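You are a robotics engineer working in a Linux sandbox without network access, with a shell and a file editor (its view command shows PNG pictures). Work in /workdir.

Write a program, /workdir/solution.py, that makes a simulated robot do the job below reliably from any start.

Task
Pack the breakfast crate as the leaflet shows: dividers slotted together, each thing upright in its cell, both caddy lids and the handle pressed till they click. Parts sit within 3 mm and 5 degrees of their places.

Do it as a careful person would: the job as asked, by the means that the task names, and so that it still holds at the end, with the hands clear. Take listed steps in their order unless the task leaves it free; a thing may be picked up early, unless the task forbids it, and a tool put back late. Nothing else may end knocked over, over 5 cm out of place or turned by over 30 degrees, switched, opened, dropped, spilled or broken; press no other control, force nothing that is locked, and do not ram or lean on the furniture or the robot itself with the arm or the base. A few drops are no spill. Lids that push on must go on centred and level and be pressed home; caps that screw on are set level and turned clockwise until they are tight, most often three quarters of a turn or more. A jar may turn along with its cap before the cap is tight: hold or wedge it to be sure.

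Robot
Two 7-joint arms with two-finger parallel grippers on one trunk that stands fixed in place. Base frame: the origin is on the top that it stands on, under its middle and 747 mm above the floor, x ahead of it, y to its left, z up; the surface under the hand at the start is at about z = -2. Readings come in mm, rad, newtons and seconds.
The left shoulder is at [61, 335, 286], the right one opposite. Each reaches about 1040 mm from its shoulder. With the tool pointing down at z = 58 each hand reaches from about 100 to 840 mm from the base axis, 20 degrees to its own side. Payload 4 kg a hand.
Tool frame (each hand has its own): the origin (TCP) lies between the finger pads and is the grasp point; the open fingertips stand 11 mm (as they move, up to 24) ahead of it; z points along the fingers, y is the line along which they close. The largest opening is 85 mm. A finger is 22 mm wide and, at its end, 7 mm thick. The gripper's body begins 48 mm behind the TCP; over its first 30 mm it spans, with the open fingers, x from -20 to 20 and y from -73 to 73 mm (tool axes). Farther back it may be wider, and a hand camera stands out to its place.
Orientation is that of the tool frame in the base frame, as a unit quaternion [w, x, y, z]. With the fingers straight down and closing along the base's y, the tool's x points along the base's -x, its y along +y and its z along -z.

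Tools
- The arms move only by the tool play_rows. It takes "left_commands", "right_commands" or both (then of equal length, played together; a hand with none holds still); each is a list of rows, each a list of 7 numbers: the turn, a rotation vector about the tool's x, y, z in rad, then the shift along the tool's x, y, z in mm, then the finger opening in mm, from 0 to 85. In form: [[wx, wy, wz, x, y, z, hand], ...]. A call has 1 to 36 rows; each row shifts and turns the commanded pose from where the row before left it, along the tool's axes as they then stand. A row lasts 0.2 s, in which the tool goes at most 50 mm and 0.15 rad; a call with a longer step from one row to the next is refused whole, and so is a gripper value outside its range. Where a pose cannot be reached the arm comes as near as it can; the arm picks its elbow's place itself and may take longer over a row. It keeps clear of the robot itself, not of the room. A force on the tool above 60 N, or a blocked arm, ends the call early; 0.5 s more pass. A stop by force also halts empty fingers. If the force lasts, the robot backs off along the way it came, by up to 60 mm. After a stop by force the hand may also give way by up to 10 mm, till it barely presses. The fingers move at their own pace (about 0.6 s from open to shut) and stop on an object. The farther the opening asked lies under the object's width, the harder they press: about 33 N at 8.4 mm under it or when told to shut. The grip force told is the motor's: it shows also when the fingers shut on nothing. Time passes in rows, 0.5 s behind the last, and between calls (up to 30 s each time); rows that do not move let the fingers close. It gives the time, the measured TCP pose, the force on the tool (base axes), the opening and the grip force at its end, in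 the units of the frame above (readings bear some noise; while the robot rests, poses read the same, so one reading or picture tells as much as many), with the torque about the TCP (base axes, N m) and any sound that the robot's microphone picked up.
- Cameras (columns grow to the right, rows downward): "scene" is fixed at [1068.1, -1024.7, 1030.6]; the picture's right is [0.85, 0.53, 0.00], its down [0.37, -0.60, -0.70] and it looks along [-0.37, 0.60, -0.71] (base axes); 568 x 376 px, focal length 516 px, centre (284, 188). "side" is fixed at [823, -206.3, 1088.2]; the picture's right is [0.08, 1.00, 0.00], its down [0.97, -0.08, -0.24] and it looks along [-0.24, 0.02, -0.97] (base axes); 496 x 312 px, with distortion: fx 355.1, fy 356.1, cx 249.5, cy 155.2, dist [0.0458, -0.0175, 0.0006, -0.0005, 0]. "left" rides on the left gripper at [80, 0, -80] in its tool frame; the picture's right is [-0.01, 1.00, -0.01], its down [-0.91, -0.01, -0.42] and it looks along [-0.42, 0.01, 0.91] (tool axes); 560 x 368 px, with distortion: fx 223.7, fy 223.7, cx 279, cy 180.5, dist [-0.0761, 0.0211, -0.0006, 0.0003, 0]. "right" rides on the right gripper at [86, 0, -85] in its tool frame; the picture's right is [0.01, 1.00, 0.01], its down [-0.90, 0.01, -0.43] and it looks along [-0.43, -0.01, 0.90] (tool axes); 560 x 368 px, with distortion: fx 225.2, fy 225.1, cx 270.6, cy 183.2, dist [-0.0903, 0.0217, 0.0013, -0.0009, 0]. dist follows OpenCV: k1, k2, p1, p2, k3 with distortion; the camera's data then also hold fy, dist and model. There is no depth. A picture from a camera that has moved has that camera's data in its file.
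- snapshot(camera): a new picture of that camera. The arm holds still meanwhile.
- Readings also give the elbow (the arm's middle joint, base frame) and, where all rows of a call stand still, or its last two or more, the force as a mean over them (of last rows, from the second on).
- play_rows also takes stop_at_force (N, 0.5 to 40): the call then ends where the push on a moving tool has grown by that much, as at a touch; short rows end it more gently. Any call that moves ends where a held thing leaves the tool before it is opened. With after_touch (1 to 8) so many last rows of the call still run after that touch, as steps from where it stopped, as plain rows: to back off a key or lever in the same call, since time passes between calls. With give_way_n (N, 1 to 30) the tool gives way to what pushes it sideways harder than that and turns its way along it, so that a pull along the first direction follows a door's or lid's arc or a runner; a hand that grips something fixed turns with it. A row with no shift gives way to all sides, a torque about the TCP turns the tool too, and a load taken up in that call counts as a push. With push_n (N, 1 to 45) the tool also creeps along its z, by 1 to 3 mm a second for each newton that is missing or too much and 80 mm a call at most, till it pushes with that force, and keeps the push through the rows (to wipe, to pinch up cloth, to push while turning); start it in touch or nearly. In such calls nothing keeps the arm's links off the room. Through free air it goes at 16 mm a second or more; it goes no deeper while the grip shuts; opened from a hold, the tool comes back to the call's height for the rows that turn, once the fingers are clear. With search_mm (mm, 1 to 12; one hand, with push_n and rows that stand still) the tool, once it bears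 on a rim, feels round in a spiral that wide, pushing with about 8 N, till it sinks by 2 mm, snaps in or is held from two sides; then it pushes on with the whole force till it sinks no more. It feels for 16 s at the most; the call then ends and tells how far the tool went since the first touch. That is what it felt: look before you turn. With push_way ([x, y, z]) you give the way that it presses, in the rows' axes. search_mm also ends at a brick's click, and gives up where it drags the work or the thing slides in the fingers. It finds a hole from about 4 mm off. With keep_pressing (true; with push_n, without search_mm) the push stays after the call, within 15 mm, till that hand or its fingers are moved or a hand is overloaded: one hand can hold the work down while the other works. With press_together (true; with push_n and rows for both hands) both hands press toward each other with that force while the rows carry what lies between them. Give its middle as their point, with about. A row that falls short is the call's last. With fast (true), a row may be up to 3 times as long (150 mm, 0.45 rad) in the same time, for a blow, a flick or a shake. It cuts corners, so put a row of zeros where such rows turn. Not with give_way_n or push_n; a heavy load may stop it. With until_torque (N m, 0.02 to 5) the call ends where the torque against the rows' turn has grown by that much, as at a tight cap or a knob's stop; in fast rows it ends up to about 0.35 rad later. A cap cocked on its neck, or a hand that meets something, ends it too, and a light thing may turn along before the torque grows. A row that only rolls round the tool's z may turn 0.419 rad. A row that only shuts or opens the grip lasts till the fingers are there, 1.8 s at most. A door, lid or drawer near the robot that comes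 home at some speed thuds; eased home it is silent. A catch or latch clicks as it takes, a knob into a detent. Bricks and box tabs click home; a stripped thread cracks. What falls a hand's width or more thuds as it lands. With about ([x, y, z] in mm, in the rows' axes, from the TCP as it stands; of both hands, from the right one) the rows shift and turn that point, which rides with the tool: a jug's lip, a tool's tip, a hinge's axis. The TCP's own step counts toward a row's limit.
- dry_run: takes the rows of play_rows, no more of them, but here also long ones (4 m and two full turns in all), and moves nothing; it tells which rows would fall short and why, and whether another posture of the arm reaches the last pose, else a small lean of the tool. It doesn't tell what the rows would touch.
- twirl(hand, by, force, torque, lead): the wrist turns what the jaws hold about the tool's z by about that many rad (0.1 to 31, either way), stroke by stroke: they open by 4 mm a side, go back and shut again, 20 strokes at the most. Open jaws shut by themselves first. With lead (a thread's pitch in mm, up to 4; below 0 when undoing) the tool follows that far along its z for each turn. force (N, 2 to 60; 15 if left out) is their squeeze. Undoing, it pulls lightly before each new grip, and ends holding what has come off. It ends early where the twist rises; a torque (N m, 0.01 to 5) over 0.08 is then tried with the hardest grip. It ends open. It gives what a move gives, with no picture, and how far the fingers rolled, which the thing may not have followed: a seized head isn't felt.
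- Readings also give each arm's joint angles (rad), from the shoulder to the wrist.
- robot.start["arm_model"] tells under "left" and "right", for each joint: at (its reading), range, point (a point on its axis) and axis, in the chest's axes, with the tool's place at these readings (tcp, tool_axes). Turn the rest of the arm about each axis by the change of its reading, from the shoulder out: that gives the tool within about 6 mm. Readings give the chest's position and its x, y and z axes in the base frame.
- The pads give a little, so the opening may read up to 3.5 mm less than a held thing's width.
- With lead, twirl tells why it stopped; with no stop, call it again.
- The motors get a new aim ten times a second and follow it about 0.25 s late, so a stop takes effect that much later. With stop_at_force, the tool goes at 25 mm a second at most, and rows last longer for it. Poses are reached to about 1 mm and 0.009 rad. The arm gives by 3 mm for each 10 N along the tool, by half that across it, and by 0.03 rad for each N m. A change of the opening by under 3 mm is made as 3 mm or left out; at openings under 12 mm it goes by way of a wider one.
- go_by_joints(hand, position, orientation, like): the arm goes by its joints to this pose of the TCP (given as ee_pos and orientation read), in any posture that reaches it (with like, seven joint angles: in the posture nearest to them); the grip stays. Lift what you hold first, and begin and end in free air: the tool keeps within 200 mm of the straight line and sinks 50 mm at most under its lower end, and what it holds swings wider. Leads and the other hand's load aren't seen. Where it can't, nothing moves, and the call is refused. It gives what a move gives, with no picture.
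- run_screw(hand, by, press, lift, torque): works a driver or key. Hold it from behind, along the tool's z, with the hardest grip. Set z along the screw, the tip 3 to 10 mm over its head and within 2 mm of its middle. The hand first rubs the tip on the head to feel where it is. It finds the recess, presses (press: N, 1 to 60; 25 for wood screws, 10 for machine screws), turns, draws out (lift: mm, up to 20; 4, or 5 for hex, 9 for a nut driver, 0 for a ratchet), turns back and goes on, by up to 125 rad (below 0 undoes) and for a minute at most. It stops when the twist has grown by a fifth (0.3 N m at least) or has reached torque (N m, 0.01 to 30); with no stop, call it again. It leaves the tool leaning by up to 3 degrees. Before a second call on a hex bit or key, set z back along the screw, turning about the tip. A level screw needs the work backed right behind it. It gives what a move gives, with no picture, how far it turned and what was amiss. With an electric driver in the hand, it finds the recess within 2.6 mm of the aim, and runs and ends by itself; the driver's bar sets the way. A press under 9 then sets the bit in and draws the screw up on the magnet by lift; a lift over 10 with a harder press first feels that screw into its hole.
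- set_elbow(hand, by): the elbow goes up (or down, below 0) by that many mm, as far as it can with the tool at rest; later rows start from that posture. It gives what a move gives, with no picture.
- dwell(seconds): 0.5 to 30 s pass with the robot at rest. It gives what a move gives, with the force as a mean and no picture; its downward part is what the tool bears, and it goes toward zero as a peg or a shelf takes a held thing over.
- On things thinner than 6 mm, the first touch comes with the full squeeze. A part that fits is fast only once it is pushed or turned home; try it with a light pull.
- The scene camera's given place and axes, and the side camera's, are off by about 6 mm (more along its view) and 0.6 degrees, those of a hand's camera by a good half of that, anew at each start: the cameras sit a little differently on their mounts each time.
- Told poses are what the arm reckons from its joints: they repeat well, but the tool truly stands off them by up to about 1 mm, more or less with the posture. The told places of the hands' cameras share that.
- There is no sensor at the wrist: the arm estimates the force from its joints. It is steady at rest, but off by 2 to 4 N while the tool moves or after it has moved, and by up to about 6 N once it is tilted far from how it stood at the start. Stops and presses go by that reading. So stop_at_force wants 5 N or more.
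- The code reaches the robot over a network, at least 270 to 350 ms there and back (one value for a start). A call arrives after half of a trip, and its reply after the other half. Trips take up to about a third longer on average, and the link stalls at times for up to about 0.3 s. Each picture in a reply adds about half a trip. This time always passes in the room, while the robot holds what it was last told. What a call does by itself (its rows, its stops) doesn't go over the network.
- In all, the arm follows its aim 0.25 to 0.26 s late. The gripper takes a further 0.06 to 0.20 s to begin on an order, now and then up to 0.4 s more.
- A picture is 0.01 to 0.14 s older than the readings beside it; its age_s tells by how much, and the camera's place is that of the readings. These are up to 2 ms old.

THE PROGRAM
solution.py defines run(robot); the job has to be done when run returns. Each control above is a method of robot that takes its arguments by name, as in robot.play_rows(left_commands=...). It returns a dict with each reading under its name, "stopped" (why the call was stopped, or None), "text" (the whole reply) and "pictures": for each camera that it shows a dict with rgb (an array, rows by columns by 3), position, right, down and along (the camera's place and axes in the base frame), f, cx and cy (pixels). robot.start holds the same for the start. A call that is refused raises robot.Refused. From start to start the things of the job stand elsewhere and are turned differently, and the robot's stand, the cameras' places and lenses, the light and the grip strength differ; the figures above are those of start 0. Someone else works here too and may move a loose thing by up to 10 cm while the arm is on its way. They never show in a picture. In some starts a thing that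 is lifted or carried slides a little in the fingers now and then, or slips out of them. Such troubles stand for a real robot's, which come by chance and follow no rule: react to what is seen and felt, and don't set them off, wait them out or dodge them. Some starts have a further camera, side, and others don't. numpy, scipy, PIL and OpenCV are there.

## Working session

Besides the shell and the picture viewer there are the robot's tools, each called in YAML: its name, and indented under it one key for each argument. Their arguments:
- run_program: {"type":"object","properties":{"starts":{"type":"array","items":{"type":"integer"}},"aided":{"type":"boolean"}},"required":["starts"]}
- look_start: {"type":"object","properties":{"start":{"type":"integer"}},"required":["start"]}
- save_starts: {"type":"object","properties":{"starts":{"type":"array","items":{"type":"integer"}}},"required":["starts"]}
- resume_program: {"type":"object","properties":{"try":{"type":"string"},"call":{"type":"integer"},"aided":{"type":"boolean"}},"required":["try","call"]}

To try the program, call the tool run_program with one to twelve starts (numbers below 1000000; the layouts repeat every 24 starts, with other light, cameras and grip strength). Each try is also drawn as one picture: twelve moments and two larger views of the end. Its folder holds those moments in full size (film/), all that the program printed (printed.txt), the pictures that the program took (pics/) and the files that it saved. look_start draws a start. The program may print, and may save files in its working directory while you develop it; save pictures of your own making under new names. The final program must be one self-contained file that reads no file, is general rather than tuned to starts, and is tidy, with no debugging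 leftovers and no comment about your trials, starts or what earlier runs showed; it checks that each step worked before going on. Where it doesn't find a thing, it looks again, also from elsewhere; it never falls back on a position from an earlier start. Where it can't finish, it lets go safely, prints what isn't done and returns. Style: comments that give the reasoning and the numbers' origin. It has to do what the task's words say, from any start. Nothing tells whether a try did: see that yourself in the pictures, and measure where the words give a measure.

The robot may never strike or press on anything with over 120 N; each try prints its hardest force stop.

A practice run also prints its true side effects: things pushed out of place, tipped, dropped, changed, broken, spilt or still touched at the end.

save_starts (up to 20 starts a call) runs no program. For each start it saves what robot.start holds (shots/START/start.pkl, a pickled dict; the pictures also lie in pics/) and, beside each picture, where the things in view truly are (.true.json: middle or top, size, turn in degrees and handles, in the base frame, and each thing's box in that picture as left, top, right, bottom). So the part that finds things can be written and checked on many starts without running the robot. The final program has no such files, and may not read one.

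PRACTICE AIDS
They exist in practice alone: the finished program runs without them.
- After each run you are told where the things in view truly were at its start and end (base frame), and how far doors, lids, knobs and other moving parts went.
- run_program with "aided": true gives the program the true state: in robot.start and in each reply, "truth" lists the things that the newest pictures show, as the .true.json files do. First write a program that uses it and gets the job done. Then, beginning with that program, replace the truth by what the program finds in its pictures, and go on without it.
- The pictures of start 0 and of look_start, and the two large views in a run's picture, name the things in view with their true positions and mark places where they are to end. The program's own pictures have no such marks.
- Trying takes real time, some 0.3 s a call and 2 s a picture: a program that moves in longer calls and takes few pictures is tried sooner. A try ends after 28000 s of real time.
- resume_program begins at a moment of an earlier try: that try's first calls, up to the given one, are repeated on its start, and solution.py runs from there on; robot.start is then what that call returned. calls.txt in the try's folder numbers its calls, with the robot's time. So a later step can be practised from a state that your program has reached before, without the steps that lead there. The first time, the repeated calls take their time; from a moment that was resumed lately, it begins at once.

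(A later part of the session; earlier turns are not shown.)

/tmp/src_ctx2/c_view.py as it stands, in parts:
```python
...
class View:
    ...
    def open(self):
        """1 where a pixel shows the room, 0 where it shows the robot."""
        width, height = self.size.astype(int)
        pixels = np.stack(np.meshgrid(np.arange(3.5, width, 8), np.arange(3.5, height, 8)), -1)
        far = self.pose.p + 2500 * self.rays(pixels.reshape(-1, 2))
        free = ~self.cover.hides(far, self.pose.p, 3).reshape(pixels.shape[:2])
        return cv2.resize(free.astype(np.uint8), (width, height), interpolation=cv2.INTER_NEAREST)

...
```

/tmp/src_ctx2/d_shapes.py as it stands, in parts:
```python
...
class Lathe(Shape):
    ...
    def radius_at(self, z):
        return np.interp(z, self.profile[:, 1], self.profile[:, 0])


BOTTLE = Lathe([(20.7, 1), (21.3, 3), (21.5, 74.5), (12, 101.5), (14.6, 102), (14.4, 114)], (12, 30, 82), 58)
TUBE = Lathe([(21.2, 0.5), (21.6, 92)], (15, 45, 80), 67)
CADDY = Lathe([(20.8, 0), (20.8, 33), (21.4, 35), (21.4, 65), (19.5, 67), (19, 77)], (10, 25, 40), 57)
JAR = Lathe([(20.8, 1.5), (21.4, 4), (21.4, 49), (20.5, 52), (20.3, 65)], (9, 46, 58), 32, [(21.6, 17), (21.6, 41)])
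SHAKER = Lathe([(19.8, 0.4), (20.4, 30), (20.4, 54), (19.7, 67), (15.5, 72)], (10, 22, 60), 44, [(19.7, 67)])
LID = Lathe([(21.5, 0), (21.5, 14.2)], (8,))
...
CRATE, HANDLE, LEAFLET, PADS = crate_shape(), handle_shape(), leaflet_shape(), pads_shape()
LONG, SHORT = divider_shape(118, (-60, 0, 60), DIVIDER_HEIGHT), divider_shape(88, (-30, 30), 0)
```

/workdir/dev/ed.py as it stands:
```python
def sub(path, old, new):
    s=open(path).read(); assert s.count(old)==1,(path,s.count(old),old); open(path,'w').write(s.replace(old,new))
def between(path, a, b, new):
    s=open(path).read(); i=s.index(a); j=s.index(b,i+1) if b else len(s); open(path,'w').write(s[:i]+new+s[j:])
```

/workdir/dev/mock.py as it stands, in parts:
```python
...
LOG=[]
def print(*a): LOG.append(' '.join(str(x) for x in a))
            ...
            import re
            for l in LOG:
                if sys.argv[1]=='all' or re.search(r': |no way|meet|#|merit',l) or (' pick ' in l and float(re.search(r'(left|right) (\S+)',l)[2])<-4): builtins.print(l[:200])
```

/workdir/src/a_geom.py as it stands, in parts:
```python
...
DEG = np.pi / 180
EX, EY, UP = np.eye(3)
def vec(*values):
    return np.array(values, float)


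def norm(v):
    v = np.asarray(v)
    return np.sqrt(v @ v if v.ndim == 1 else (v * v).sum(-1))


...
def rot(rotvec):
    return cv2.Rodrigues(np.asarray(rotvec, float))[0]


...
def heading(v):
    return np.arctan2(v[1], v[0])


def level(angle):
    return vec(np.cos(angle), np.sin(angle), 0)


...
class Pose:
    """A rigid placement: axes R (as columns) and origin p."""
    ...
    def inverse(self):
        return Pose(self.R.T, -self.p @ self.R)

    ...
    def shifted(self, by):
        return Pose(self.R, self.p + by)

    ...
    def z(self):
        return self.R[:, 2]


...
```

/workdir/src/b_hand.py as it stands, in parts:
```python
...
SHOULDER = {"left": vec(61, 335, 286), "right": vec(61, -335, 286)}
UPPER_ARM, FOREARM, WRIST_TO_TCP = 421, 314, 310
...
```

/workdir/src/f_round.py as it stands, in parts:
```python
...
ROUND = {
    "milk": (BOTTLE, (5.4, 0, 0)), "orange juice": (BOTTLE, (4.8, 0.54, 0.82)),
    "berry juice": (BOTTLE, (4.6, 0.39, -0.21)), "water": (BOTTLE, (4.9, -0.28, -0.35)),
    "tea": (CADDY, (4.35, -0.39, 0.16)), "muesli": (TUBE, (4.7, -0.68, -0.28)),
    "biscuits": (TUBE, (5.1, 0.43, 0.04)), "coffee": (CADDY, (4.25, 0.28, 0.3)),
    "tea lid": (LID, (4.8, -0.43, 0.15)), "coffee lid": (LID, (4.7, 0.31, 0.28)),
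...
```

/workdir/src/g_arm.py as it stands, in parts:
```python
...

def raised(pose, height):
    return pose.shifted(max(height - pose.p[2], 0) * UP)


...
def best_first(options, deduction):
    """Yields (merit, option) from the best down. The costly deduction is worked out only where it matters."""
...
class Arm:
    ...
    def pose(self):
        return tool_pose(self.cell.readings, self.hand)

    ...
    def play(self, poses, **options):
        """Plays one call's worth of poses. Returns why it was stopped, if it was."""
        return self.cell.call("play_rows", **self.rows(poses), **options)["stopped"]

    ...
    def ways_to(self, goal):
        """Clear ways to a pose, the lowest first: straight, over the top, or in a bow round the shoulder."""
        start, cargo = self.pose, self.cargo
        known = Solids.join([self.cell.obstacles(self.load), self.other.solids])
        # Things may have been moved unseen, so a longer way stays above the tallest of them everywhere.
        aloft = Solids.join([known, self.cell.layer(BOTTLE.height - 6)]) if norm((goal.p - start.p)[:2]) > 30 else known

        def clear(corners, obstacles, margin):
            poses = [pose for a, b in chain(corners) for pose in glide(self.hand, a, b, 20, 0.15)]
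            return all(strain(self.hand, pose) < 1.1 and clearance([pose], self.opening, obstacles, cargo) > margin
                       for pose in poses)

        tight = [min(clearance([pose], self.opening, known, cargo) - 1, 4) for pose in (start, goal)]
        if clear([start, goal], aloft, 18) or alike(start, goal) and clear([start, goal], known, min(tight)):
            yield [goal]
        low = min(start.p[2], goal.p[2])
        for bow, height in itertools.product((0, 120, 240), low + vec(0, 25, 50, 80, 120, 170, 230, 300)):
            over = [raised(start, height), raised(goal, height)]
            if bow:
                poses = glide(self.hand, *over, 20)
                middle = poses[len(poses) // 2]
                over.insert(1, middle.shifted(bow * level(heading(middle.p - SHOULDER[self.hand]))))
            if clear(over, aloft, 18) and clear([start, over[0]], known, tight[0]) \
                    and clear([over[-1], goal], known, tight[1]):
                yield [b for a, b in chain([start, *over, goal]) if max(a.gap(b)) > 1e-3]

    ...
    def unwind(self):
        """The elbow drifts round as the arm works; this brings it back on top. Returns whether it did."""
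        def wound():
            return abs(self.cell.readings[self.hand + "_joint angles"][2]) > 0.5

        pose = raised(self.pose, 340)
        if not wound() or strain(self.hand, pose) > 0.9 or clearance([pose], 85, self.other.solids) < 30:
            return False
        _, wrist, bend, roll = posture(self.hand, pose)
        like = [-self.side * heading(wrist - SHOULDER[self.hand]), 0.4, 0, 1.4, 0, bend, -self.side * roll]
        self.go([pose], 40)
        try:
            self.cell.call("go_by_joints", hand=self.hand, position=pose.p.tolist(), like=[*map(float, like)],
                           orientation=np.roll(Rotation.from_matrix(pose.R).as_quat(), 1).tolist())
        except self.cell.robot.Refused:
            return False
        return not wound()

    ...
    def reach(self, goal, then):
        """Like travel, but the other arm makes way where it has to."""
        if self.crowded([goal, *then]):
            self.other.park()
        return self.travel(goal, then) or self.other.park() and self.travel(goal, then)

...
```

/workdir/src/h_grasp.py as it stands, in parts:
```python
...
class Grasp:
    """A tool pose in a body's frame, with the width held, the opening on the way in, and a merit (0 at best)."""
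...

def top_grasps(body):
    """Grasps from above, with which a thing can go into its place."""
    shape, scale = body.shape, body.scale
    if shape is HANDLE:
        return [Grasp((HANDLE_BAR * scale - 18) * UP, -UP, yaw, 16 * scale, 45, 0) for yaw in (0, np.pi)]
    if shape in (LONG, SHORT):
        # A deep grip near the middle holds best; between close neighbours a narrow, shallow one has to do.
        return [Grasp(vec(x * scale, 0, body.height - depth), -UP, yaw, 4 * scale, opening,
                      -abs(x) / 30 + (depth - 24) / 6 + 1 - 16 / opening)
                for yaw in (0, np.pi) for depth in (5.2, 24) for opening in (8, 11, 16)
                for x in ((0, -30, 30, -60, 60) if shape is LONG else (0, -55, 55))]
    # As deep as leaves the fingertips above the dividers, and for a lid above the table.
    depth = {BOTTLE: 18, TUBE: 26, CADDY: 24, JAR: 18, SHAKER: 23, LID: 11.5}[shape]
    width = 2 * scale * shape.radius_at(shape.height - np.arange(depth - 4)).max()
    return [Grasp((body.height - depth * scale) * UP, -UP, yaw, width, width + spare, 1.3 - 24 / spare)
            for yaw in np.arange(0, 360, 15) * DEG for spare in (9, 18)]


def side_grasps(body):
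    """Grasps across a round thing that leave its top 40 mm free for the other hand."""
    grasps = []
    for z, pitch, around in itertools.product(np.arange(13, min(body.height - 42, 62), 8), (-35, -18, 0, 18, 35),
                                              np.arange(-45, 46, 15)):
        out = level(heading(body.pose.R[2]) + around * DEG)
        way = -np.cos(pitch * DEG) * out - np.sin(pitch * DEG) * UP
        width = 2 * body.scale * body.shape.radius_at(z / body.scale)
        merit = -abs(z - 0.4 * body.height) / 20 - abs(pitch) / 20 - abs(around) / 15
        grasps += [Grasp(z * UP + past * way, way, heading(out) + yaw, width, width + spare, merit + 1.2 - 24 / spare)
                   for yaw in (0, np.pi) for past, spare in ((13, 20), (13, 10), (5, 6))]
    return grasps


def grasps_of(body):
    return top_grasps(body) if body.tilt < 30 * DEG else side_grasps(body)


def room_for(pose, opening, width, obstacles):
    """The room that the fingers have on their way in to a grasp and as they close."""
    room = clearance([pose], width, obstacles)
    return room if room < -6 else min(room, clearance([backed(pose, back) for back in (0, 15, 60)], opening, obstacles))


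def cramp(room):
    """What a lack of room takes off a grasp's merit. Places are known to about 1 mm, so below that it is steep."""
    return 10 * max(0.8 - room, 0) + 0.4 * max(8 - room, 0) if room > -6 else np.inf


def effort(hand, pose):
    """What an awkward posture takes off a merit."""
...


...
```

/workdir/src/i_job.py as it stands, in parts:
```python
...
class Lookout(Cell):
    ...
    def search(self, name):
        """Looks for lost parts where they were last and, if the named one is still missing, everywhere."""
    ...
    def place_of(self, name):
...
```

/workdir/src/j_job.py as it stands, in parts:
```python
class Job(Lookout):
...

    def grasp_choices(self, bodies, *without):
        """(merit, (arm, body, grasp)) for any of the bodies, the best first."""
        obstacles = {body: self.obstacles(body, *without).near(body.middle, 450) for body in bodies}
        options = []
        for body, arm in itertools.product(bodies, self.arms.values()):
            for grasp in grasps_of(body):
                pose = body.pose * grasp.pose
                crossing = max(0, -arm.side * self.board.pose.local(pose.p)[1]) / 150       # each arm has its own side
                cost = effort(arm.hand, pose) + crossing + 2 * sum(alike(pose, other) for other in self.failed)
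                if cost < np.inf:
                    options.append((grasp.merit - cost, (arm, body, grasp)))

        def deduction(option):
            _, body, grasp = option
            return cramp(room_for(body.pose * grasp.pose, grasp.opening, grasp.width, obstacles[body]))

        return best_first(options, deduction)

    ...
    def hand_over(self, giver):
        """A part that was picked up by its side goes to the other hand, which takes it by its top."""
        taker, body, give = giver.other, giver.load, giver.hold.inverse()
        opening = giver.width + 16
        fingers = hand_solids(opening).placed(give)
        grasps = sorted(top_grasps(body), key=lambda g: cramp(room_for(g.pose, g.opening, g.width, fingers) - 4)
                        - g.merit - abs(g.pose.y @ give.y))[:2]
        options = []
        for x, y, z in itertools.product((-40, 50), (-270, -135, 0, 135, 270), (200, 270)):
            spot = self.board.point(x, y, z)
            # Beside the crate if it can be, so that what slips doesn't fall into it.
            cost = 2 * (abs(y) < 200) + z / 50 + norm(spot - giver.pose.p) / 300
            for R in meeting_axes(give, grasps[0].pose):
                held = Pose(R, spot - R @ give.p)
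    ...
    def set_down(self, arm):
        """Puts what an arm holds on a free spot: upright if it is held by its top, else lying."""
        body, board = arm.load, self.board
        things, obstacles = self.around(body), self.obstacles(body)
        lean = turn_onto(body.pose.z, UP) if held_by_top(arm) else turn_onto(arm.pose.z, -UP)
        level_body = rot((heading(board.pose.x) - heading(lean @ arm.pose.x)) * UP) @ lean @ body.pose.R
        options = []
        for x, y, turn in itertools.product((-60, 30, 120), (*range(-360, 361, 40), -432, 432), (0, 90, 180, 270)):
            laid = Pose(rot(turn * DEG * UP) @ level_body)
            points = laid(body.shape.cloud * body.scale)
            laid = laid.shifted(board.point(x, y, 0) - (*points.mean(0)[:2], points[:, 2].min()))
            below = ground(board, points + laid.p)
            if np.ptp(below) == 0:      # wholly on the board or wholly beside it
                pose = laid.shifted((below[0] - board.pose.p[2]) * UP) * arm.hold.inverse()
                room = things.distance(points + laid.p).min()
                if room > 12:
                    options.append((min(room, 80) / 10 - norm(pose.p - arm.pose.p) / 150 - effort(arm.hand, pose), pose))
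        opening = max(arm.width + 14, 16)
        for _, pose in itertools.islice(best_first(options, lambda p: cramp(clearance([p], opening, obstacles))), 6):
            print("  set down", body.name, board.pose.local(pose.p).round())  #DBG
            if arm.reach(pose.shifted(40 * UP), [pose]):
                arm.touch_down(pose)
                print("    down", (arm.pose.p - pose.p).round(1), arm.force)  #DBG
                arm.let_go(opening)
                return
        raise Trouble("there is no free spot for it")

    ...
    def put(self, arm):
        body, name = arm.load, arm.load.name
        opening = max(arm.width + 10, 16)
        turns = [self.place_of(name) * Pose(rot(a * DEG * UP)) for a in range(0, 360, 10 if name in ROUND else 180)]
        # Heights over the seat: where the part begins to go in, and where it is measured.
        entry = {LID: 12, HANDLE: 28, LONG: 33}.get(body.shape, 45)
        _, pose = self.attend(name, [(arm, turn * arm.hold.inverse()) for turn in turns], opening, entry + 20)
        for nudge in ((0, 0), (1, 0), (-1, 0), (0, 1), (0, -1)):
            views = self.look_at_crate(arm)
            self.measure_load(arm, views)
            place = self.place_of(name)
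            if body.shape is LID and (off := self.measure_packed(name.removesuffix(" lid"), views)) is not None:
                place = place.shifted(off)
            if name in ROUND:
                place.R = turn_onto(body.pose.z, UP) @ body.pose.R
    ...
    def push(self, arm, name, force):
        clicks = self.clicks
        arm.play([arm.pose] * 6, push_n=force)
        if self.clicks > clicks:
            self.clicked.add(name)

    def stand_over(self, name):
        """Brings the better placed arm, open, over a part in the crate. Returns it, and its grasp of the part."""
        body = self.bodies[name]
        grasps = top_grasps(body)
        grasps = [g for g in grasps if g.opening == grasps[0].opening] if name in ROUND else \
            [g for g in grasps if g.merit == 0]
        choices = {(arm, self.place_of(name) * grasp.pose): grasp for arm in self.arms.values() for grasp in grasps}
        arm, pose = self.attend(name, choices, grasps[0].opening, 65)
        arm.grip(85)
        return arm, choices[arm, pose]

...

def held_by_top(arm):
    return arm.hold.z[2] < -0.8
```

```bash
cd /workdir; cat > /tmp/e1.py <<'EOF'
from ed import *
between('src/h_grasp.py','def top_grasps','def side_grasps','''def top_grasps(body, pitches=(0, -12, 12, -24, 24)):
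    """Grasps from above, with which a thing can go into its place.

    The hand may lean in the plane of its pads, which leaves the thing upright: 12 degrees add 64 mm to its reach.
    """
    shape, scale, yaws = body.shape, body.scale, (0, np.pi)
    if shape is HANDLE:
        width, kinds = 16 * scale, [(0, 26, 45, 0)]     # place along the part, depth, opening, merit
    elif shape in (LONG, SHORT):
        # A deep grip near the middle holds best; between close neighbours a narrow, shallow one has to do.
        width, kinds = 4 * scale, [(x * scale, depth, opening, -abs(x) / 30 + (depth - 24) / 6 + 1 - 16 / opening)
                                   for x in ((0, -30, 30, -60, 60) if shape is LONG else (0, -55, 55))
                                   for depth in (24, 5.2) for opening in (16, 11, 8)]
    else:
        # As deep as leaves the fingertips above the dividers, and for a lid above the table.
        depth = {BOTTLE: 18, TUBE: 26, CADDY: 24, JAR: 18, SHAKER: 23, LID: 11.5}[shape]
        width, yaws = 2 * scale * shape.radius_at(shape.height - np.arange(depth - 4)).max(), np.arange(0, 360, 15) * DEG
        kinds = [(0, depth * scale, width + spare, 1.3 - 24 / spare) for spare in (9, 18)]
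    return [Grasp(vec(x, 0, body.height - depth + 0.1 * abs(pitch)),
                  np.sin(pitch * DEG) * level(yaw) - np.cos(pitch * DEG) * UP, yaw, width, opening, merit - abs(pitch) / 8)
            for x, depth, opening, merit in kinds for pitch in pitches for yaw in yaws]


''')
sub('src/g_arm.py','''def raised(pose, height):
    return pose.shifted(max(height - pose.p[2], 0) * UP)
''','''def raised(hand, pose, height):
    """A pose lifted to a height, and drawn in toward the shoulder as far as that would overstretch the arm."""
    span, rise = pose((0, 0, -WRIST_TO_TCP)) - SHOULDER[hand], max(height - pose.p[2], 0)
    excess = norm(span[:2]) - np.sqrt(max(norm(span), 710) ** 2 - (span[2] + rise) ** 2)
    return pose.shifted(rise * UP - max(excess, 0) * level(heading(span)))
''')
sub('src/g_arm.py','over = [raised(start, height), raised(goal, height)]','over = [raised(self.hand, pose, height) for pose in (start, goal)]')
sub('src/g_arm.py','pose = raised(self.pose, 340)','pose = raised(self.hand, self.pose, 340)')
sub('src/j_job.py','''    def grasp_choices(self''','''    def seats(self, name, step):
        """A part's place, in the turns that it may have there."""
        return [self.place_of(name) * Pose(rot(a * DEG * UP)) for a in range(0, 360, step if name in ROUND else 180)]

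    def rated(self, arm, body, grasps):
        """(merit, grasp), counting in how awkward it will be to put the part in its place when it is held so."""
        costs, seats = {}, self.seats(body.name, 30)
        for grasp in grasps:
            hold = grasp.pose.inverse()
            key = (*hold.p.round(), *hold.z.round(2))
            if key not in costs:
                costs[key] = min(effort(arm.hand, seat * grasp.pose) for seat in seats) if by_top(hold) else 0
            yield grasp.merit - min(costs[key], 12), grasp

    def grasp_choices(self''')
sub('src/j_job.py','''            for grasp in grasps_of(body):
''','''            for merit, grasp in self.rated(arm, body, grasps_of(body)):
''')
sub('src/j_job.py','options.append((grasp.merit - cost, (arm','options.append((merit - cost, (arm')
between('src/j_job.py','        grasps = sorted(top_grasps(body)','        options = []\n        for x, y, z','''        ranked = best_first(((merit + abs(g.pose.y @ give.y), g) for merit, g in self.rated(taker, body, top_grasps(body))),
                            lambda g: cramp(room_for(g.pose, g.opening, g.width, fingers) - 4))
        grasps = [grasp for _, grasp in itertools.islice(ranked, 2)]
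''')
sub('src/j_job.py','''        turns = [self.place_of(name) * Pose(rot(a * DEG * UP)) for a in range(0, 360, 10 if name in ROUND else 180)]
''','')
sub('src/j_job.py','[(arm, turn * arm.hold.inverse()) for turn in turns]','[(arm, seat * arm.hold.inverse()) for seat in self.seats(name, 10)]')
sub('src/j_job.py','''        grasps = top_grasps(body)
        grasps = [g for g in grasps if g.opening == grasps[0].opening] if name in ROUND else \\
            [g for g in grasps if g.merit == 0]
''','''        grasps = top_grasps(body, [0])
        grasps = [grasp for grasp in grasps if grasp.merit == grasps[0].merit]
''')
s=open('src/j_job.py').read()
s=s[:s.index('\n\ndef held_by_top')].replace('held_by_top(arm)','by_top(arm.hold)')
open('src/j_job.py','w').write(s)
sub('src/h_grasp.py','def room_for','''def by_top(hold):
    return hold.z[2] < -0.8


def room_for''')
sub('src/j_job.py','arm.play([arm.pose] * 6, push_n=force)','arm.play([arm.pose] * 6, push_n=force, push_way=(-arm.pose.R[2]).tolist())')
sub('dev/mock.py',"""            for l in LOG:
                if sys.argv[1]=='all' or re.search(r': |no way|meet|#|merit',l) or (' pick ' in l and float(re.search(r'(left|right) (\\S+)',l)[2])<-4): builtins.print(l[:200])""","""            O=[l[:170] for l in LOG if sys.argv[1]=='all' or re.search(r': |#|merit',l) or ('meet' in l and float(l.split()[1])<-13) or (' pick ' in l and float(re.search(r'(left|right) (\\S+)',l)[2])<-5)]
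            if sys.argv[1]!='all': O=list(dict.fromkeys(O))[:10]
            builtins.print('   noway',sum('no way' in l for l in LOG),'meets',sum('meet' in l for l in LOG),'setdown',sum('set down' in l for l in LOG))
            for l in O: builtins.print(l)""")
EOF
PYTHONPATH=dev python /tmp/e1.py; ./mk.sh run1; cd dev; export OMP_NUM_THREADS=1; (python mock.py - '005_start0' '006*' '009*' > /tmp/m1.txt 2>&1 &  python mock.py - '010*' > /tmp/m2.txt 2>&1; wait); cat /tmp/m1.txt /tmp/m2.txt | cut -c1-170 | head -120
```

```text
== 005_start0 calls 363 clock 794 cpu 24 undone []
   noway 0 meets 2 setdown 1
  merit -99 {'handle': np.float64(98.1), 'short divider 1': 0, 'short divider 2': 0, 'short divider 3': 0}
tea lid: it is hard to get at, and waits
  merit -6.1 {}
  pick tea lid right -6.1 room 4.9 61 [-9. -2. 25.] [697. -18.  32.] [ 0.1   0.17 -0.98]
== 006_start10 calls 379 clock 882 cpu 23 undone []
   noway 1 meets 3 setdown 1
  merit -99 {'handle': np.float64(98.4), 'short divider 1': 0, 'short divider 2': 0, 'short divider 3': 0}
== 006_start12 calls 397 clock 922 cpu 33 undone []
   noway 18 meets 5 setdown 1
  merit -80.8 {'handle': np.float64(76.6), 'short divider 1': np.float64(0.0), 'short divider 2': np.float64(0.0), 'short divider 3': np.float64(0.0)}
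tea: it is hard to get at, and waits
  merit -6.8 {'honey': np.float64(0.0), 'pepper': np.float64(0.7)}
  pick tea right -6.8 room 6.0 50 [-11.  11.  32.] [ 246. -355.   33.] [-0.38  0.04 -0.92]
tea lid: it is hard to get at, and waits
  merit -5.7 {}
  pick tea lid right -5.7 room 5.5 62 [-9.  2. 25.] [713. -26.  29.] [ 0.15  0.13 -0.98]
== 006_start13 calls 374 clock 834 cpu 23 undone []
   noway 0 meets 3 setdown 1
  merit -99 {'handle': np.float64(98.5), 'short divider 1': 0, 'short divider 2': 0, 'short divider 3': 0}
== 006_start15 calls 368 clock 859 cpu 21 undone []
   noway 0 meets 2 setdown 1
  merit -99 {'handle': np.float64(96.5), 'short divider 1': 0, 'short divider 2': 0, 'short divider 3': 0}
== 006_start19 calls 383 clock 881 cpu 21 undone []
   noway 1 meets 3 setdown 1
  merit -77.1 {'handle': np.float64(76.5), 'short divider 1': np.float64(0.0), 'short divider 2': np.float64(0.0), 'short divider 3': np.float64(0.0)}
  merit -5.8 {'tea lid': np.float64(0.0)}
  pick short divider 3 left -5.8 room 1.0 8 [55.  0. 44.] [608. 249.  46.] [-0.  0. -1.]
== 006_start7 calls 368 clock 822 cpu 20 undone []
   noway 9 meets 2 setdown 1
  merit -76.5 {'handle': np.float64(75.9), 'short divider 1': np.float64(0.0), 'short divider 2': np.float64(0.0), 'short divider 3': np.float64(0.0)}
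tea lid: it is hard to get at, and waits
  merit -7.5 {'jam': np.float64(0.0)}
  pick tea lid left -7.5 room 2.6 61 [-8.  5. 25.] [733.  71.  30.] [ 0.07 -0.12 -0.99]
== 009_start2 calls 188 clock 963 cpu 26 undone ['muesli', 'biscuits', 'coffee']
   noway 73 meets 0 setdown 6
muesli: its place is out of reach
biscuits: its place is out of reach
coffee: its place is out of reach
== 010_start25 calls 365 clock 809 cpu 21 undone []
   noway 0 meets 1 setdown 1
  merit -75.9 {'handle': np.float64(71.1), 'short divider 1': np.float64(0.0), 'short divider 2': np.float64(0.0), 'short divider 3': np.float64(0.0)}
== 010_start27 calls 360 clock 817 cpu 19 undone []
   noway 0 meets 1 setdown 1
  merit -99 {'handle': np.float64(98.5), 'short divider 1': 0, 'short divider 2': 0, 'short divider 3': 0}
== 010_start28 calls 358 clock 810 cpu 20 undone []
   noway 0 meets 1 setdown 1
  merit -99 {'handle': np.float64(98.5), 'short divider 1': 0, 'short divider 3': 0}
== 010_start29 calls 361 clock 808 cpu 20 undone []
   noway 0 meets 1 setdown 1
  merit -99 {'handle': np.float64(94.8), 'short divider 1': 0, 'short divider 2': 0, 'short divider 3': 0}
  merit -5.2 {}
  pick coffee lid left -5.2 room 0.8 60 [-4. -2. 26.] [730.  94.  27.] [ 0.18  0.04 -0.98]
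== 010_start30 calls 345 clock 765 cpu 19 undone []
   noway 0 meets 0 setdown 1
  merit -8.1 {'handle': np.float64(7.8), 'short divider 1': np.float64(0.0), 'short divider 2': np.float64(0.0), 'short divider 3': np.float64(0.0)}
== 010_start32 calls 355 clock 789 cpu 21 undone []
   noway 0 meets 1 setdown 1
  merit -99 {'handle': np.float64(98.6), 'short divider 1': 0, 'short divider 2': 0, 'short divider 3': 0}
tea lid: it is hard to get at, and waits
  merit -6.2 {'honey': np.float64(1.8)}
  pick tea lid left -6.2 room 0.7 59 [-2.  4. 26.] [687. -15.  25.] [ 0.09 -0.18 -0.98]
== 010_start33 calls 357 clock 798 cpu 19 undone []
   noway 0 meets 1 setdown 1
  merit -99 {'handle': np.float64(98.6), 'short divider 1': 0, 'short divider 2': 0, 'short divider 3': 0}
== 010_start35 calls 355 clock 775 cpu 15 undone []
   noway 1 meets 0 setdown 1
  merit -99 {'handle': np.float64(98.6), 'short divider 1': 0, 'short divider 2': 0, 'short divider 3': 0}
```

run_program:
  starts: [33,35]

```text
start 33: the program ran to its end; ended at 1707 s after 1156 calls; force stops 0; side effects: bc handle is still touched; picture: runs/012_start33/film.png
truly, at the start (base frame, mm): long divider middle [538.0, 265.0, 25.0], turned -7.0 degrees; long divider middle [542.0, 300.0, 25.0], turned -7.0 degrees; short divider middle [515.0, 142.0, 25.0], turned -4.0 degrees; short divider middle [530.0, 197.0, 25.0], turned -7.0 degrees; short divider middle [534.0, 231.0, 25.0], turned -7.0 degrees; milk bottle middle [356.0, -491.0, 15.0], turned 172.0 degrees; orange juice bottle middle [346.0, -340.0, 59.0], turned 46.0 degrees; berry juice bottle middle [325.0, -80.0, 50.0], turned 20.0 degrees; water bottle middle [622.0, -82.0, 59.0], turned -11.0 degrees; tea caddy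 middle [417.0, -340.0, 41.0], turned -72.0 degrees; muesli tube middle [451.0, -186.0, 48.0], turned 171.0 degrees; biscuit tube middle [612.0, -161.0, 48.0], turned -152.0 degrees; coffee caddy middle [531.0, -191.0, 41.0], turned 100.0 degrees; jam jar middle [498.0, -417.0, 35.0], turned 61.0 degrees; salt shaker middle [600.0, -415.0, 38.0], turned 69.0 degrees; pepper shaker middle [512.0, -302.0, 38.0], turned 117.0 degrees
truly, at the end (base frame, mm): long divider middle [443.0, -12.0, 30.0], turned 83.0 degrees; long divider middle [503.0, -20.0, 30.0], turned -97.0 degrees; short divider middle [480.0, 44.0, 30.0], turned -7.0 degrees; short divider middle [467.0, -75.0, 30.0], turned -7.0 degrees; short divider middle [473.0, -15.0, 30.0], turned -7.0 degrees; milk bottle middle [404.0, -97.0, 65.0], turned -41.0 degrees; orange juice bottle middle [410.0, -37.0, 65.0], turned 0.0 degrees; berry juice bottle middle [417.0, 21.0, 65.0], turned 103.0 degrees; water bottle middle [426.0, 81.0, 65.0], turned -88.0 degrees; tea caddy middle [468.0, -102.0, 47.0], turned -126.0 degrees; muesli tube middle [469.0, -45.0, 54.0], turned 95.0 degrees; biscuit tube middle [477.0, 15.0, 54.0], turned 142.0 degrees; coffee caddy middle [488.0, 77.0, 47.0], turned 37.0 degrees; jam jar middle [451.0, -447.0, 26.0], turned 84.0 degrees; salt shaker middle [573.0, -186.0, 38.0], turned 47.0 degrees; pepper shaker middle [470.0, -296.0, 38.0], turned 95.0 degrees
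undone ['tea lid', 'coffee lid', 'jam', 'salt', 'pepper', 'honey', 'handle']

start 35: the program ran to its end; ended at 1691 s after 1171 calls; force stops 0; side effects: bc handle is still touched; picture: runs/012_start35/film.png
truly, at the start (base frame, mm): long divider middle [551.0, 271.0, 26.0], turned -4.0 degrees; long divider middle [557.0, 318.0, 26.0], turned -2.0 degrees; short divider middle [551.0, 181.0, 26.0], turned -2.0 degrees; short divider middle [553.0, 215.0, 26.0], turned -2.0 degrees; short divider middle [554.0, 250.0, 26.0], turned -2.0 degrees; milk bottle middle [380.0, -435.0, 52.0], turned 173.0 degrees; orange juice bottle middle [484.0, -264.0, 60.0], turned -76.0 degrees; berry juice bottle middle [406.0, -263.0, 60.0], turned -67.0 degrees; water bottle middle [650.0, -233.0, 60.0], turned -106.0 degrees; tea caddy middle [588.0, -193.0, 42.0], turned 55.0 degrees; muesli tube middle [658.0, -115.0, 49.0], turned 38.0 degrees; biscuit tube middle [404.0, -208.0, 49.0], turned 178.0 degrees; coffee caddy middle [431.0, -317.0, 42.0], turned -82.0 degrees; jam jar middle [619.0, -440.0, 28.0], turned 33.0 degrees; salt shaker middle [478.0, -176.0, 40.0], turned -154.0 degrees; pepper shaker middle [671.0, -365.0, 40.0], turned -93.0 degrees
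truly, at the end (base frame, mm): long divider middle [476.0, -2.0, 32.0], turned -93.0 degrees; long divider middle [536.0, -5.0, 32.0], turned -94.0 degrees; short divider middle [502.0, -62.0, 32.0], turned -3.0 degrees; short divider middle [510.0, 56.0, 32.0], turned -3.0 degrees; short divider middle [506.0, -3.0, 32.0], turned -3.0 degrees; milk bottle middle [442.0, -87.0, 66.0], turned 150.0 degrees; orange juice bottle middle [445.0, -29.0, 66.0], turned -129.0 degrees; berry juice bottle middle [449.0, 31.0, 66.0], turned -150.0 degrees; water bottle middle [453.0, 88.0, 66.0], turned -157.0 degrees; tea caddy middle [501.0, -93.0, 48.0], turned 1.0 degrees; muesli tube middle [496.0, -41.0, 59.0], turned -23.0 degrees; biscuit tube middle [508.0, 28.0, 55.0], turned 114.0 degrees; coffee caddy middle [512.0, 88.0, 48.0], turned -136.0 degrees; jam jar middle [553.0, -96.0, 42.0], turned 11.0 degrees; salt shaker middle [644.0, 352.0, 40.0], turned -33.0 degrees; pepper shaker middle [433.0, -424.0, 31.0], turned 175.0 degrees
undone ['coffee lid', 'jam', 'salt', 'pepper', 'honey', 'handle']
```

```bash
cd /workdir; wc runs/012_start33/log.txt; grep -v "anchor" runs/012_start33/log.txt | cut -c1-190 | head -230
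```

```text
  351  3487 17761 runs/012_start33/log.txt
58 {'milk': ([-59.0, -429.0], 89)}
58 long divider 1 76.6
58   pick long divider 1 left -3.1 room 6.1 16 [60.  0. 44.] [598. 259.  47.] [ 0. -0. -1.]
61     look [-1.8  0.2  0. ] [ 0.92 95.  ] 0.78
68     grip 4.0 4.0 [ 0.8  0.2 -0.3] [-1.3  0.3  0.3]
75     load [ 1.9 -0.  -0.4] -0.0 [[0.67, 27.0], [0.67, 89.0]]  -0.08
78     down [-0.1 -0.   0.4] [-3.3  1.2  8.7] 0
87     packed long divider 1 [-0.  -0.3 -0.4] 0.0 [[0.66, 92.0], [0.78, 92.0]] 0.61
87 long divider 2 139.3
87   merit -99 {'handle': 98.6, 'short divider 1': 0, 'short divider 2': 0, 'short divider 3': 0}
87   pick handle left -0.4 room 40.0 45 [  0.   0. 129.] [562. 344. 132.] [-0.  0. -1.]
90     look [-0.1 -0.4 -0. ] [  0.74 119.  ] 0.77
97     grip 16.8 15.9 [-0.3 -0.9 -0.3] [-1.9 -1.  -0.1]
98   set down handle [ 30. 431. 120.]
101       # stopped in row 9 (left hand): touch
101     down [-1.3 -0.6  1.3] [-1.7  0.7  1.5]
103   pick long divider 2 left -0.4 room 17.6 16 [ 0.  0. 44.] [544. 299.  44.] [-0.02  0.   -1.  ]
107     look [ 1.3  1.4 -0. ] [  0.83 108.  ] 0.68
107    weak long divider 2 0.48 [  0.61 108.  ]
114     grip 4.0 4.0 [-0.5 -0.2 -0.2] [-0.7  0.2  2.3]
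122     load [-0.8 -0.  -0.9] 1.0 [[0.7, 34.0], [0.79, 78.0]]  -0.1
125     down [-0.1 -0.3 -1.6] [-2.2  2.3  5.5] 0
132     packed long divider 2 [-0.  -1.2  1. ] 0.1 [[0.66, 96.0], [0.82, 94.0]] 0.64
132 short divider 1 212.0
132   pick short divider 3 left -0.3 room 12.5 16 [ 0.  0. 44.] [531. 196.  47.] [-0.  0. -1.]
135     look [-0.8  0.9  0. ] [ 0.88 86.  ] 0.66
142     grip 3.6 4.0 [-0.3  0.4  0. ] [-1.1  0.6  0.1]
149     load [-0.5  0.   1.1] 0.0 [[0.74, 39.0], [0.86, 69.0]]  -0.09
151       # stopped in row 12 (left hand): touch
151     down [ 0.   0.2 -0.4] [-0.5  1.   2.5] 0
156     packed short divider 1 [ 0.  -0.3 -0.5] 0.0 [[0.87, 63.0], [0.69, 45.0]] 0.76
156 short divider 2 246.9
156   pick short divider 3 left -0.2 room 20.4 16 [ 0.  0. 44.] [535. 231.  47.] [ 0. -0. -1.]
159     look [-0.6  0.6  0. ] [ 0.88 86.  ] 0.67
166     grip 3.6 4.0 [-0.8 -0.  -0.7] [-1.4  0.5  0.4]
173     load [0.5 0.  0.9] 0.2 [[0.78, 41.0], [0.81, 70.0]]  -0.1
176       # stopped in row 12 (left hand): touch
176     down [-0.1  0.1 -0.5] [-1.5  0.6  1.3] 0
181     packed short divider 2 [-0.1  0.1 -0.3] 0.2 [[0.79, 71.0], [0.61, 48.0]] 0.68
181 short divider 3 282.2
181   pick short divider 3 left -0.3 room 14.1 16 [ 0.  0. 44.] [516. 142.  47.] [ 0. -0. -1.]
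184     look [-0.2  0.6  0. ] [ 0.86 86.  ] 0.69
191     grip 3.6 4.0 [-0.2  0.2  0.1] [-1.9 -0.2  0.1]
198     load [ 0.1 -0.   2. ] -0.7 [[0.8, 39.0], [0.76, 69.0]]  -0.1
201       # stopped in row 8 (left hand): touch
201     down [ 0.5  0.1 24.4] [-1.7  0.8 -0.7] 0
202     pushed [ 0.3  0.1 21.6] [-6.5  3.7 11.4] 0
205     load [ 0.9 -0.   0.7] 2.9 [[0.63, 40.0], [0.77, 69.0]]  -0.1
208       # stopped in row 7 (left hand): touch
208     down [ 1.2 -0.5 29.1] [-1.5  0.5  0.8] 0
209     pushed [ 0.9 -0.3 24.3] [-8.2  4.3 11.8] 0
212     load [ 0.2 -0.   0.3] 0.7 [[0.74, 40.0], [0.64, 70.0]]  -0.1
215     down [-1.   0.3 -2.4] [-0.8  1.   3.1] 0
217    no way right [382. -32. 187.] [ 0.66  0.12 -0.74]
220     packed short divider 3 [-0.3  0.2  0.2] 0.7 [[0.61, 72.0], [0.71, 50.0]] 0.62
220 milk 334.8
220   pick milk right -1.6 room 7.5 63 [-1.  9. 45.] [ 358. -479.   23.] [-0.   -0.01 -1.  ]
223     look [-0.2 -0.2  0. ] [ 0.91 77.  ] 0.86
228     grip 39.9 42.7 [-0.1 -0.2 -0.7] [ 0.7  0.2 -0.1]
229   meet -8.7 [ -40. -269.  199.] [ 0.    0.5  -0.87] [ 0.   -0.87 -0.5 ] room 36.3
235     load [  5.2  -0.  -43.8] -21.7 [[0.72, 31.0], [0.73, 28.0]] slid 0.03
242     grip 28.4 29.1 [-0.2  0.1 -0.4] [-1.6 -0.4  0.5]
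244    no way left [403. -98. 192.] [-0. -0. -1.]
255     load [40.6 -0.  -9.6] 20.6 [[0.72, 56.0], [0.76, 51.0]] slid 0.47
261     down [-1.2 -0.9  0.1] [-3.5  1.4  5.3] 0
268     packed milk [0.7 0.8 0. ] 0.0 [[0.88, 63.0], [0.85, 57.0]] 0.82
268 orange juice 419.5
268   pick orange juice right -0.3 room 40.0 47 [  0.   0. 119.] [ 347. -340.  121.] [ 0.  0. -1.]
271     look [ 0.4 -0.3  0. ] [ 0.89 66.  ] 0.83
278     grip 29.7 29.1 [-1.   0.1  0.6] [ 0.9  1.1 -1.2]
285     load [-0.6  0.   0.4] 0.0 [[0.74, 52.0], [0.72, 46.0]]  -0.1
291     down [-1.2  0.7 -0.5] [ 0.8 -1.1  4.1] 0
298     packed orange juice [ 0.   0.2 -0. ] 0.0 [[0.95, 64.0], [0.53, 54.0]] 0.72
298 berry juice 458.9
298   pick berry juice right -0.1 room 21.1 47 [  0.   0. 119.] [325. -80. 112.] [ 0.  0. -1.]
301     look [-0.3  0.1  0. ] [ 0.76 66.  ] 0.71
308     grip 29.7 29.1 [-0.3  0.3 -0.3] [ 2.   0.2 -1.2]
315     load [-0.5 -0.  -0.2] 0.4 [[0.89, 52.0], [0.69, 46.0]]  -0.1
321     down [-0.6 -0.1 -0.2] [-0.7 -1.2  3.9] 0
328     packed berry juice [-0.4  0.  -0. ] 0.0 [[0.86, 64.0], [0.51, 54.0]] 0.66
328 water 498.7
328   pick water right -0.1 room 29.1 47 [  0.   0. 119.] [623. -82. 121.] [ 0.  0. -1.]
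331     look [ 0.  -0.4  0. ] [ 0.89 66.  ] 0.81
338     grip 29.7 29.1 [-0.   0.  -0.4] [ 1.2 -1.  -1. ]
345     load [-0.1 -0.   0.9] 0.1 [[0.81, 52.0], [0.73, 47.0]]  -0.1
351     down [-0.1  1.4 -1.5] [ 3.2 -0.4  1.8] 0
358     packed water [1.  0.4 0. ] 0.0 [[0.95, 64.0], [0.6, 57.0]] 0.75
358 tea 539.5
358   pick tea right -0.1 room 40.0 61 [ 0.  0. 75.] [ 417. -341.   77.] [ 0.  0. -1.]
361     look [2.2 2.  0. ] [ 0.01 64.  ] -0.04
361    weak tea -0.44 [ 0.01 64.  ]
361 tea: the tea isn't where it was
361 muesli 545.1
375    searched tea [ 417. -341.    2.] -> (array([ 451., -254.,    2.]), 0)
375   pick muesli right -0.2 room 11.1 61 [ 0.  0. 88.] [ 451. -186.   90.] [ 0.  0. -1.]
378     look [ 0.5 -0.1  0. ] [ 0.9 72. ] 0.85
385     grip 41.6 43.0 [ 0.1  0.7 -0.9] [ 2.   0.  -2.2]
392     load [-0.8 -0.   0.3] -0.3 [[0.84, 48.0], [0.82, 55.0]]  -0.1
395     down [ 0.4 -0.6 -1. ] [-0.3 -0.8  1.3] 0
402     packed muesli [ 0.2 -0.5  0. ] 0.0 [[0.91, 70.0], [0.57, 50.0]] 0.73
402 biscuits 602.4
402   pick biscuits right -0.1 room 40.0 61 [ 0.  0. 88.] [ 613. -161.   90.] [ 0.  0. -1.]
405     look [ 0.1 -0.   0. ] [ 0.95 72.  ] 0.89
412     grip 41.2 43.0 [ 0.3 -0.2  0.6] [ 0.3  1.1 -0.8]
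419     load [-0.5 -0.   1.3] -0.2 [[0.76, 48.0], [0.77, 57.0]]  -0.1
425     down [-0.1 -0.  -1.4] [-1.1 -0.4  1.1] 0
432     packed biscuits [ 0.7 -0.1  0. ] 0.0 [[0.9, 72.0], [0.73, 50.0]] 0.78
432 coffee 641.5
432   pick coffee right -0.1 room 18.5 61 [ 0.  0. 75.] [ 531. -191.   77.] [ 0.  0. -1.]
435     look [ 0.3 -0.   0. ] [ 0.8 64. ] 0.7
439     grip 42.2 42.6 [ 0.  -0.2 -0.4] [ 0.5  0.1 -0.3]
446     load [-0.4 -0.   1. ] 1.8 [[0.83, 51.0], [0.4, 46.0]]  -0.08
452     down [-1.2 -0.  -0.8] [0.9 0.7 3.7] 0
459     packed coffee [-0.3  1.  -0. ] 0.0 [[0.83, 64.0], [0.39, 46.0]] 0.58
459 tea 678.2
459   pick tea right -0.1 room 22.6 61 [ 0.  0. 75.] [ 451. -254.   77.] [ 0.  0. -1.]
462     look [-0.1 -0.2  0. ] [ 0.75 64.  ] 0.72
468     grip 42.2 42.6 [-0.   0.1 -0.8] [ 1.9 -1.2 -1.7]
475     load [ 0.8  0.  -0. ] 1.6 [[0.9, 48.0], [0.59, 47.0]]  -0.1
481     down [-1.3  0.1 -0.2] [1.  0.7 3.7] 0
486     packed tea [-0.8  1.2 -0. ] 0.0 [[0.85, 64.0], [0.46, 36.0]] 0.39
486 tea lid 716.2
486   pick tea lid left -2.6 room 1.9 61 [ 0.  0. 25.] [661. 111.  27.] [ 0.02 -0.02 -1.  ]
489     look [-0.2  1.3 -0. ] [ 0.79 41.  ] 0.73
496     grip 43.6 42.8 [-0.2 -0.   0.1] [-0.8  0.8  0.9]
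503     load [-0.8 -0.   0.2] 1.8 [[0.64, 24.0], [0.63, 24.0]]  -0.08
503     packed tea [-3.   1.9 -0. ] 0.0 [[0.61, 51.0], [0.68, 38.0]] 0.47
506       # stopped in row 5 (left hand): touch
506     down [-0.4 -0.4  1.3] [-1.4  1.2  0.6] 0
507     pushed [-0.9 -1.4  0.7] [-3.5  1.5 11.4] 0
516       # stopped in row 3 (left hand): touch
516     on top 3.3 [-1.2  1.   1.4]
517       # a touch in row 5; it went on from row 10 / heard: snap
517     press 15 [-0.5  0.1 15. ] [-2.   0.4 -1.3] 1
519     on top 2.0 [-2.5  1.4  4.4]
525     packed tea lid [-4.6 -1.   0. ] 0.0 [[0.43, 41.0], [0.78, 43.0]] 0.57
532     grip 43.2 42.8 [-0.9  0.3 -0.1] [-2.2  1.   1. ]
542     packed tea lid [0.6 4.6 0. ] 0.0 [[0.65, 41.0], [0.17, 43.0]] 0.38
542 tea lid: it isn't seen in its place
542 coffee lid 793.5
558    searched tea lid [ 466. -108.   73.] -> False
558   pick coffee lid right -2.9 room 1.2 61 [ 0.  0. 25.] [ 623. -236.   27.] [ 0.02 -0.05 -1.  ]
561     look [-0.1 -0.4 -0. ] [ 0.73 42.  ] 0.69
568     grip 43.6 42.8 [-0.2  0.5 -0.4] [ 1.7  0.  -1.5]
575     load [ 0.2 -0.  -1. ] -0.5 [[0.77, 24.0]]  -0.0
575     packed coffee [-0.1 -6.4  0. ] 0.0 [[0.67, 48.0]] 0.54
578       # stopped in row 5 (right hand): touch
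578     down [ 0.4  0.3 10.1] [ 2.3 -1.1 -0.7] 1
579     pushed [0.6 1.3 8.4] [ 1.1 -2.5 12. ] 1
588       # stopped in row 3 (right hand): touch
588     on top 11.5 [1.3 0.4 0. ]
589       # a touch in row 4; it went on from row 10
589     press 15 [-0.2 -1.1 15.6] [ 1.7 -0.2 -1.7] 1
591     on top 11.2 [ 0.6 -1.1  2.9]
592       # a touch in row 7; it went on from row 10
592     press 28 [ 1.8  3.  15.4] [ 0.7  0.9 -2.4] 1
594     on top 11.4 [-0.8 -0.5  4.2]
595       # a touch in row 9; it went on from row 10
595     press 40 [ 2.4  4.9 15.8] [ 0.7  0.3 -1.4] 1
597     on top 12.2 [-1.  -0.2  3.6]
598 coffee lid: it didn't click
598 tea lid 882.6
657 tea lid: it isn't in sight
657 coffee lid 959.4
665       # stopped in row 3 (right hand): touch
665     on top 12.1 [ 2.6 -0.3  0.6]
666       # a touch in row 4; it went on from row 10
666     press 15 [-0.6 -0.1 15.6] [ 1.4  1.  -1.3] 1
668     on top 11.7 [ 0.4 -0.1  5.2]
669       # a touch in row 7; it went on from row 10
669     press 28 [ 1.8  3.1 15.9] [ 1.3 -1.  -1.4] 1
671     on top 10.9 [-0.8  0.7  2.3]
672       # a touch in row 9; it went on from row 10
672     press 40 [ 3.2  3.6 15.4] [ 1.2  0.3 -0.9] 1
676     on top 3.8 [0.3 0.4 8.8]
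677 coffee lid: it didn't click
677 tea lid 996.9
738 tea lid: it isn't in sight
738 coffee lid 1081.8
747     on top 4.0 [-1.1 -1.7  5.2]
748       # a touch in row 4; it went on from row 10 / heard: snap
748     press 15 [ 0.  -0.3 15.9] [ 1.8 -0.4 -2.7] 2
750     on top 3.0 [ 0.  -2.6  3.6]
770 coffee lid: the crate isn't where it was
770 tea lid 1130.5
830 tea lid: it isn't in sight
830 coffee lid 1215.1
850 coffee lid: the crate isn't where it was
850 tea lid 1243.5
910 tea lid: it isn't in sight
910 coffee lid 1324.3
930 coffee lid: the crate isn't where it was
930 tea lid 1357.3
990 tea lid: it isn't in sight
990 coffee lid 1441.8
1008 coffee lid: the crate isn't where it was
1008 jam 1469.9
1008 jam: it is hard to get at, and waits
1008 salt 1469.9
1008 salt: it is hard to get at, and waits
1008 pepper 1469.9
1008 pepper: it is hard to get at, and waits
1008 honey 1469.9
1008 honey: it is hard to get at, and waits
1008 jam 1469.9
1008   merit -12.1 {'salt': -0.0, 'pepper': 0.0}
1008   pick jam right -12.1 room 40.0 59 [ 0.  0. 69.] [ 499. -417.   71.] [ 0.  0. -1.]
1011     look [-0.2  0.   0. ] [ 0.91 80.  ] 0.82
1018     grip 41.9 40.8 [0.7 1.1 0.2] [ 1.6  0.  -2.2]
1019 jam: its place is out of reach
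1019 jam 1488.9
1019 jam: its place is out of reach
1019 salt 1488.9
1019   set down jam [  31. -431.   56.]
1022       # stopped in row 9 (right hand): touch
1022     down [0.1 0.2 4.3] [ 2.3 -1.4 -0.6]
1024   merit -12.1 {'jam': 0.0, 'pepper': 0.0}
1024   pick salt right -12.1 room 40.0 59 [ 0.  0. 71.] [ 600. -415.   73.] [ 0.  0. -1.]
1028     look [-0.4  0.1  0. ] [ 0.75 88.  ] 0.73
1035     grip 39.9 40.6 [ 0.5 -0.1 -0.5] [ 0.3 -0.9 -1.8]
1036 salt: its place is out of reach
1036 salt 1515.9
1036 salt: its place is out of reach
1036 pepper 1515.9
1036   set down salt [ 120. -159.   71.]
1039     down [ 0.2 -0.3  0.2] [ 0.  -1.8  7.5]
1041   merit -12.1 {'salt': -0.0, 'jam': -0.0}
1041   pick pepper right -12.1 room 40.0 59 [ 0.  0. 71.] [ 512. -303.   73.] [ 0.  0. -1.]
1045     look [-0.1  0.2  0. ] [ 0.76 88.  ] 0.74
1052     grip 39.9 40.6 [0.2 0.3 0.1] [ 1.1  1.9 -1.7]
```

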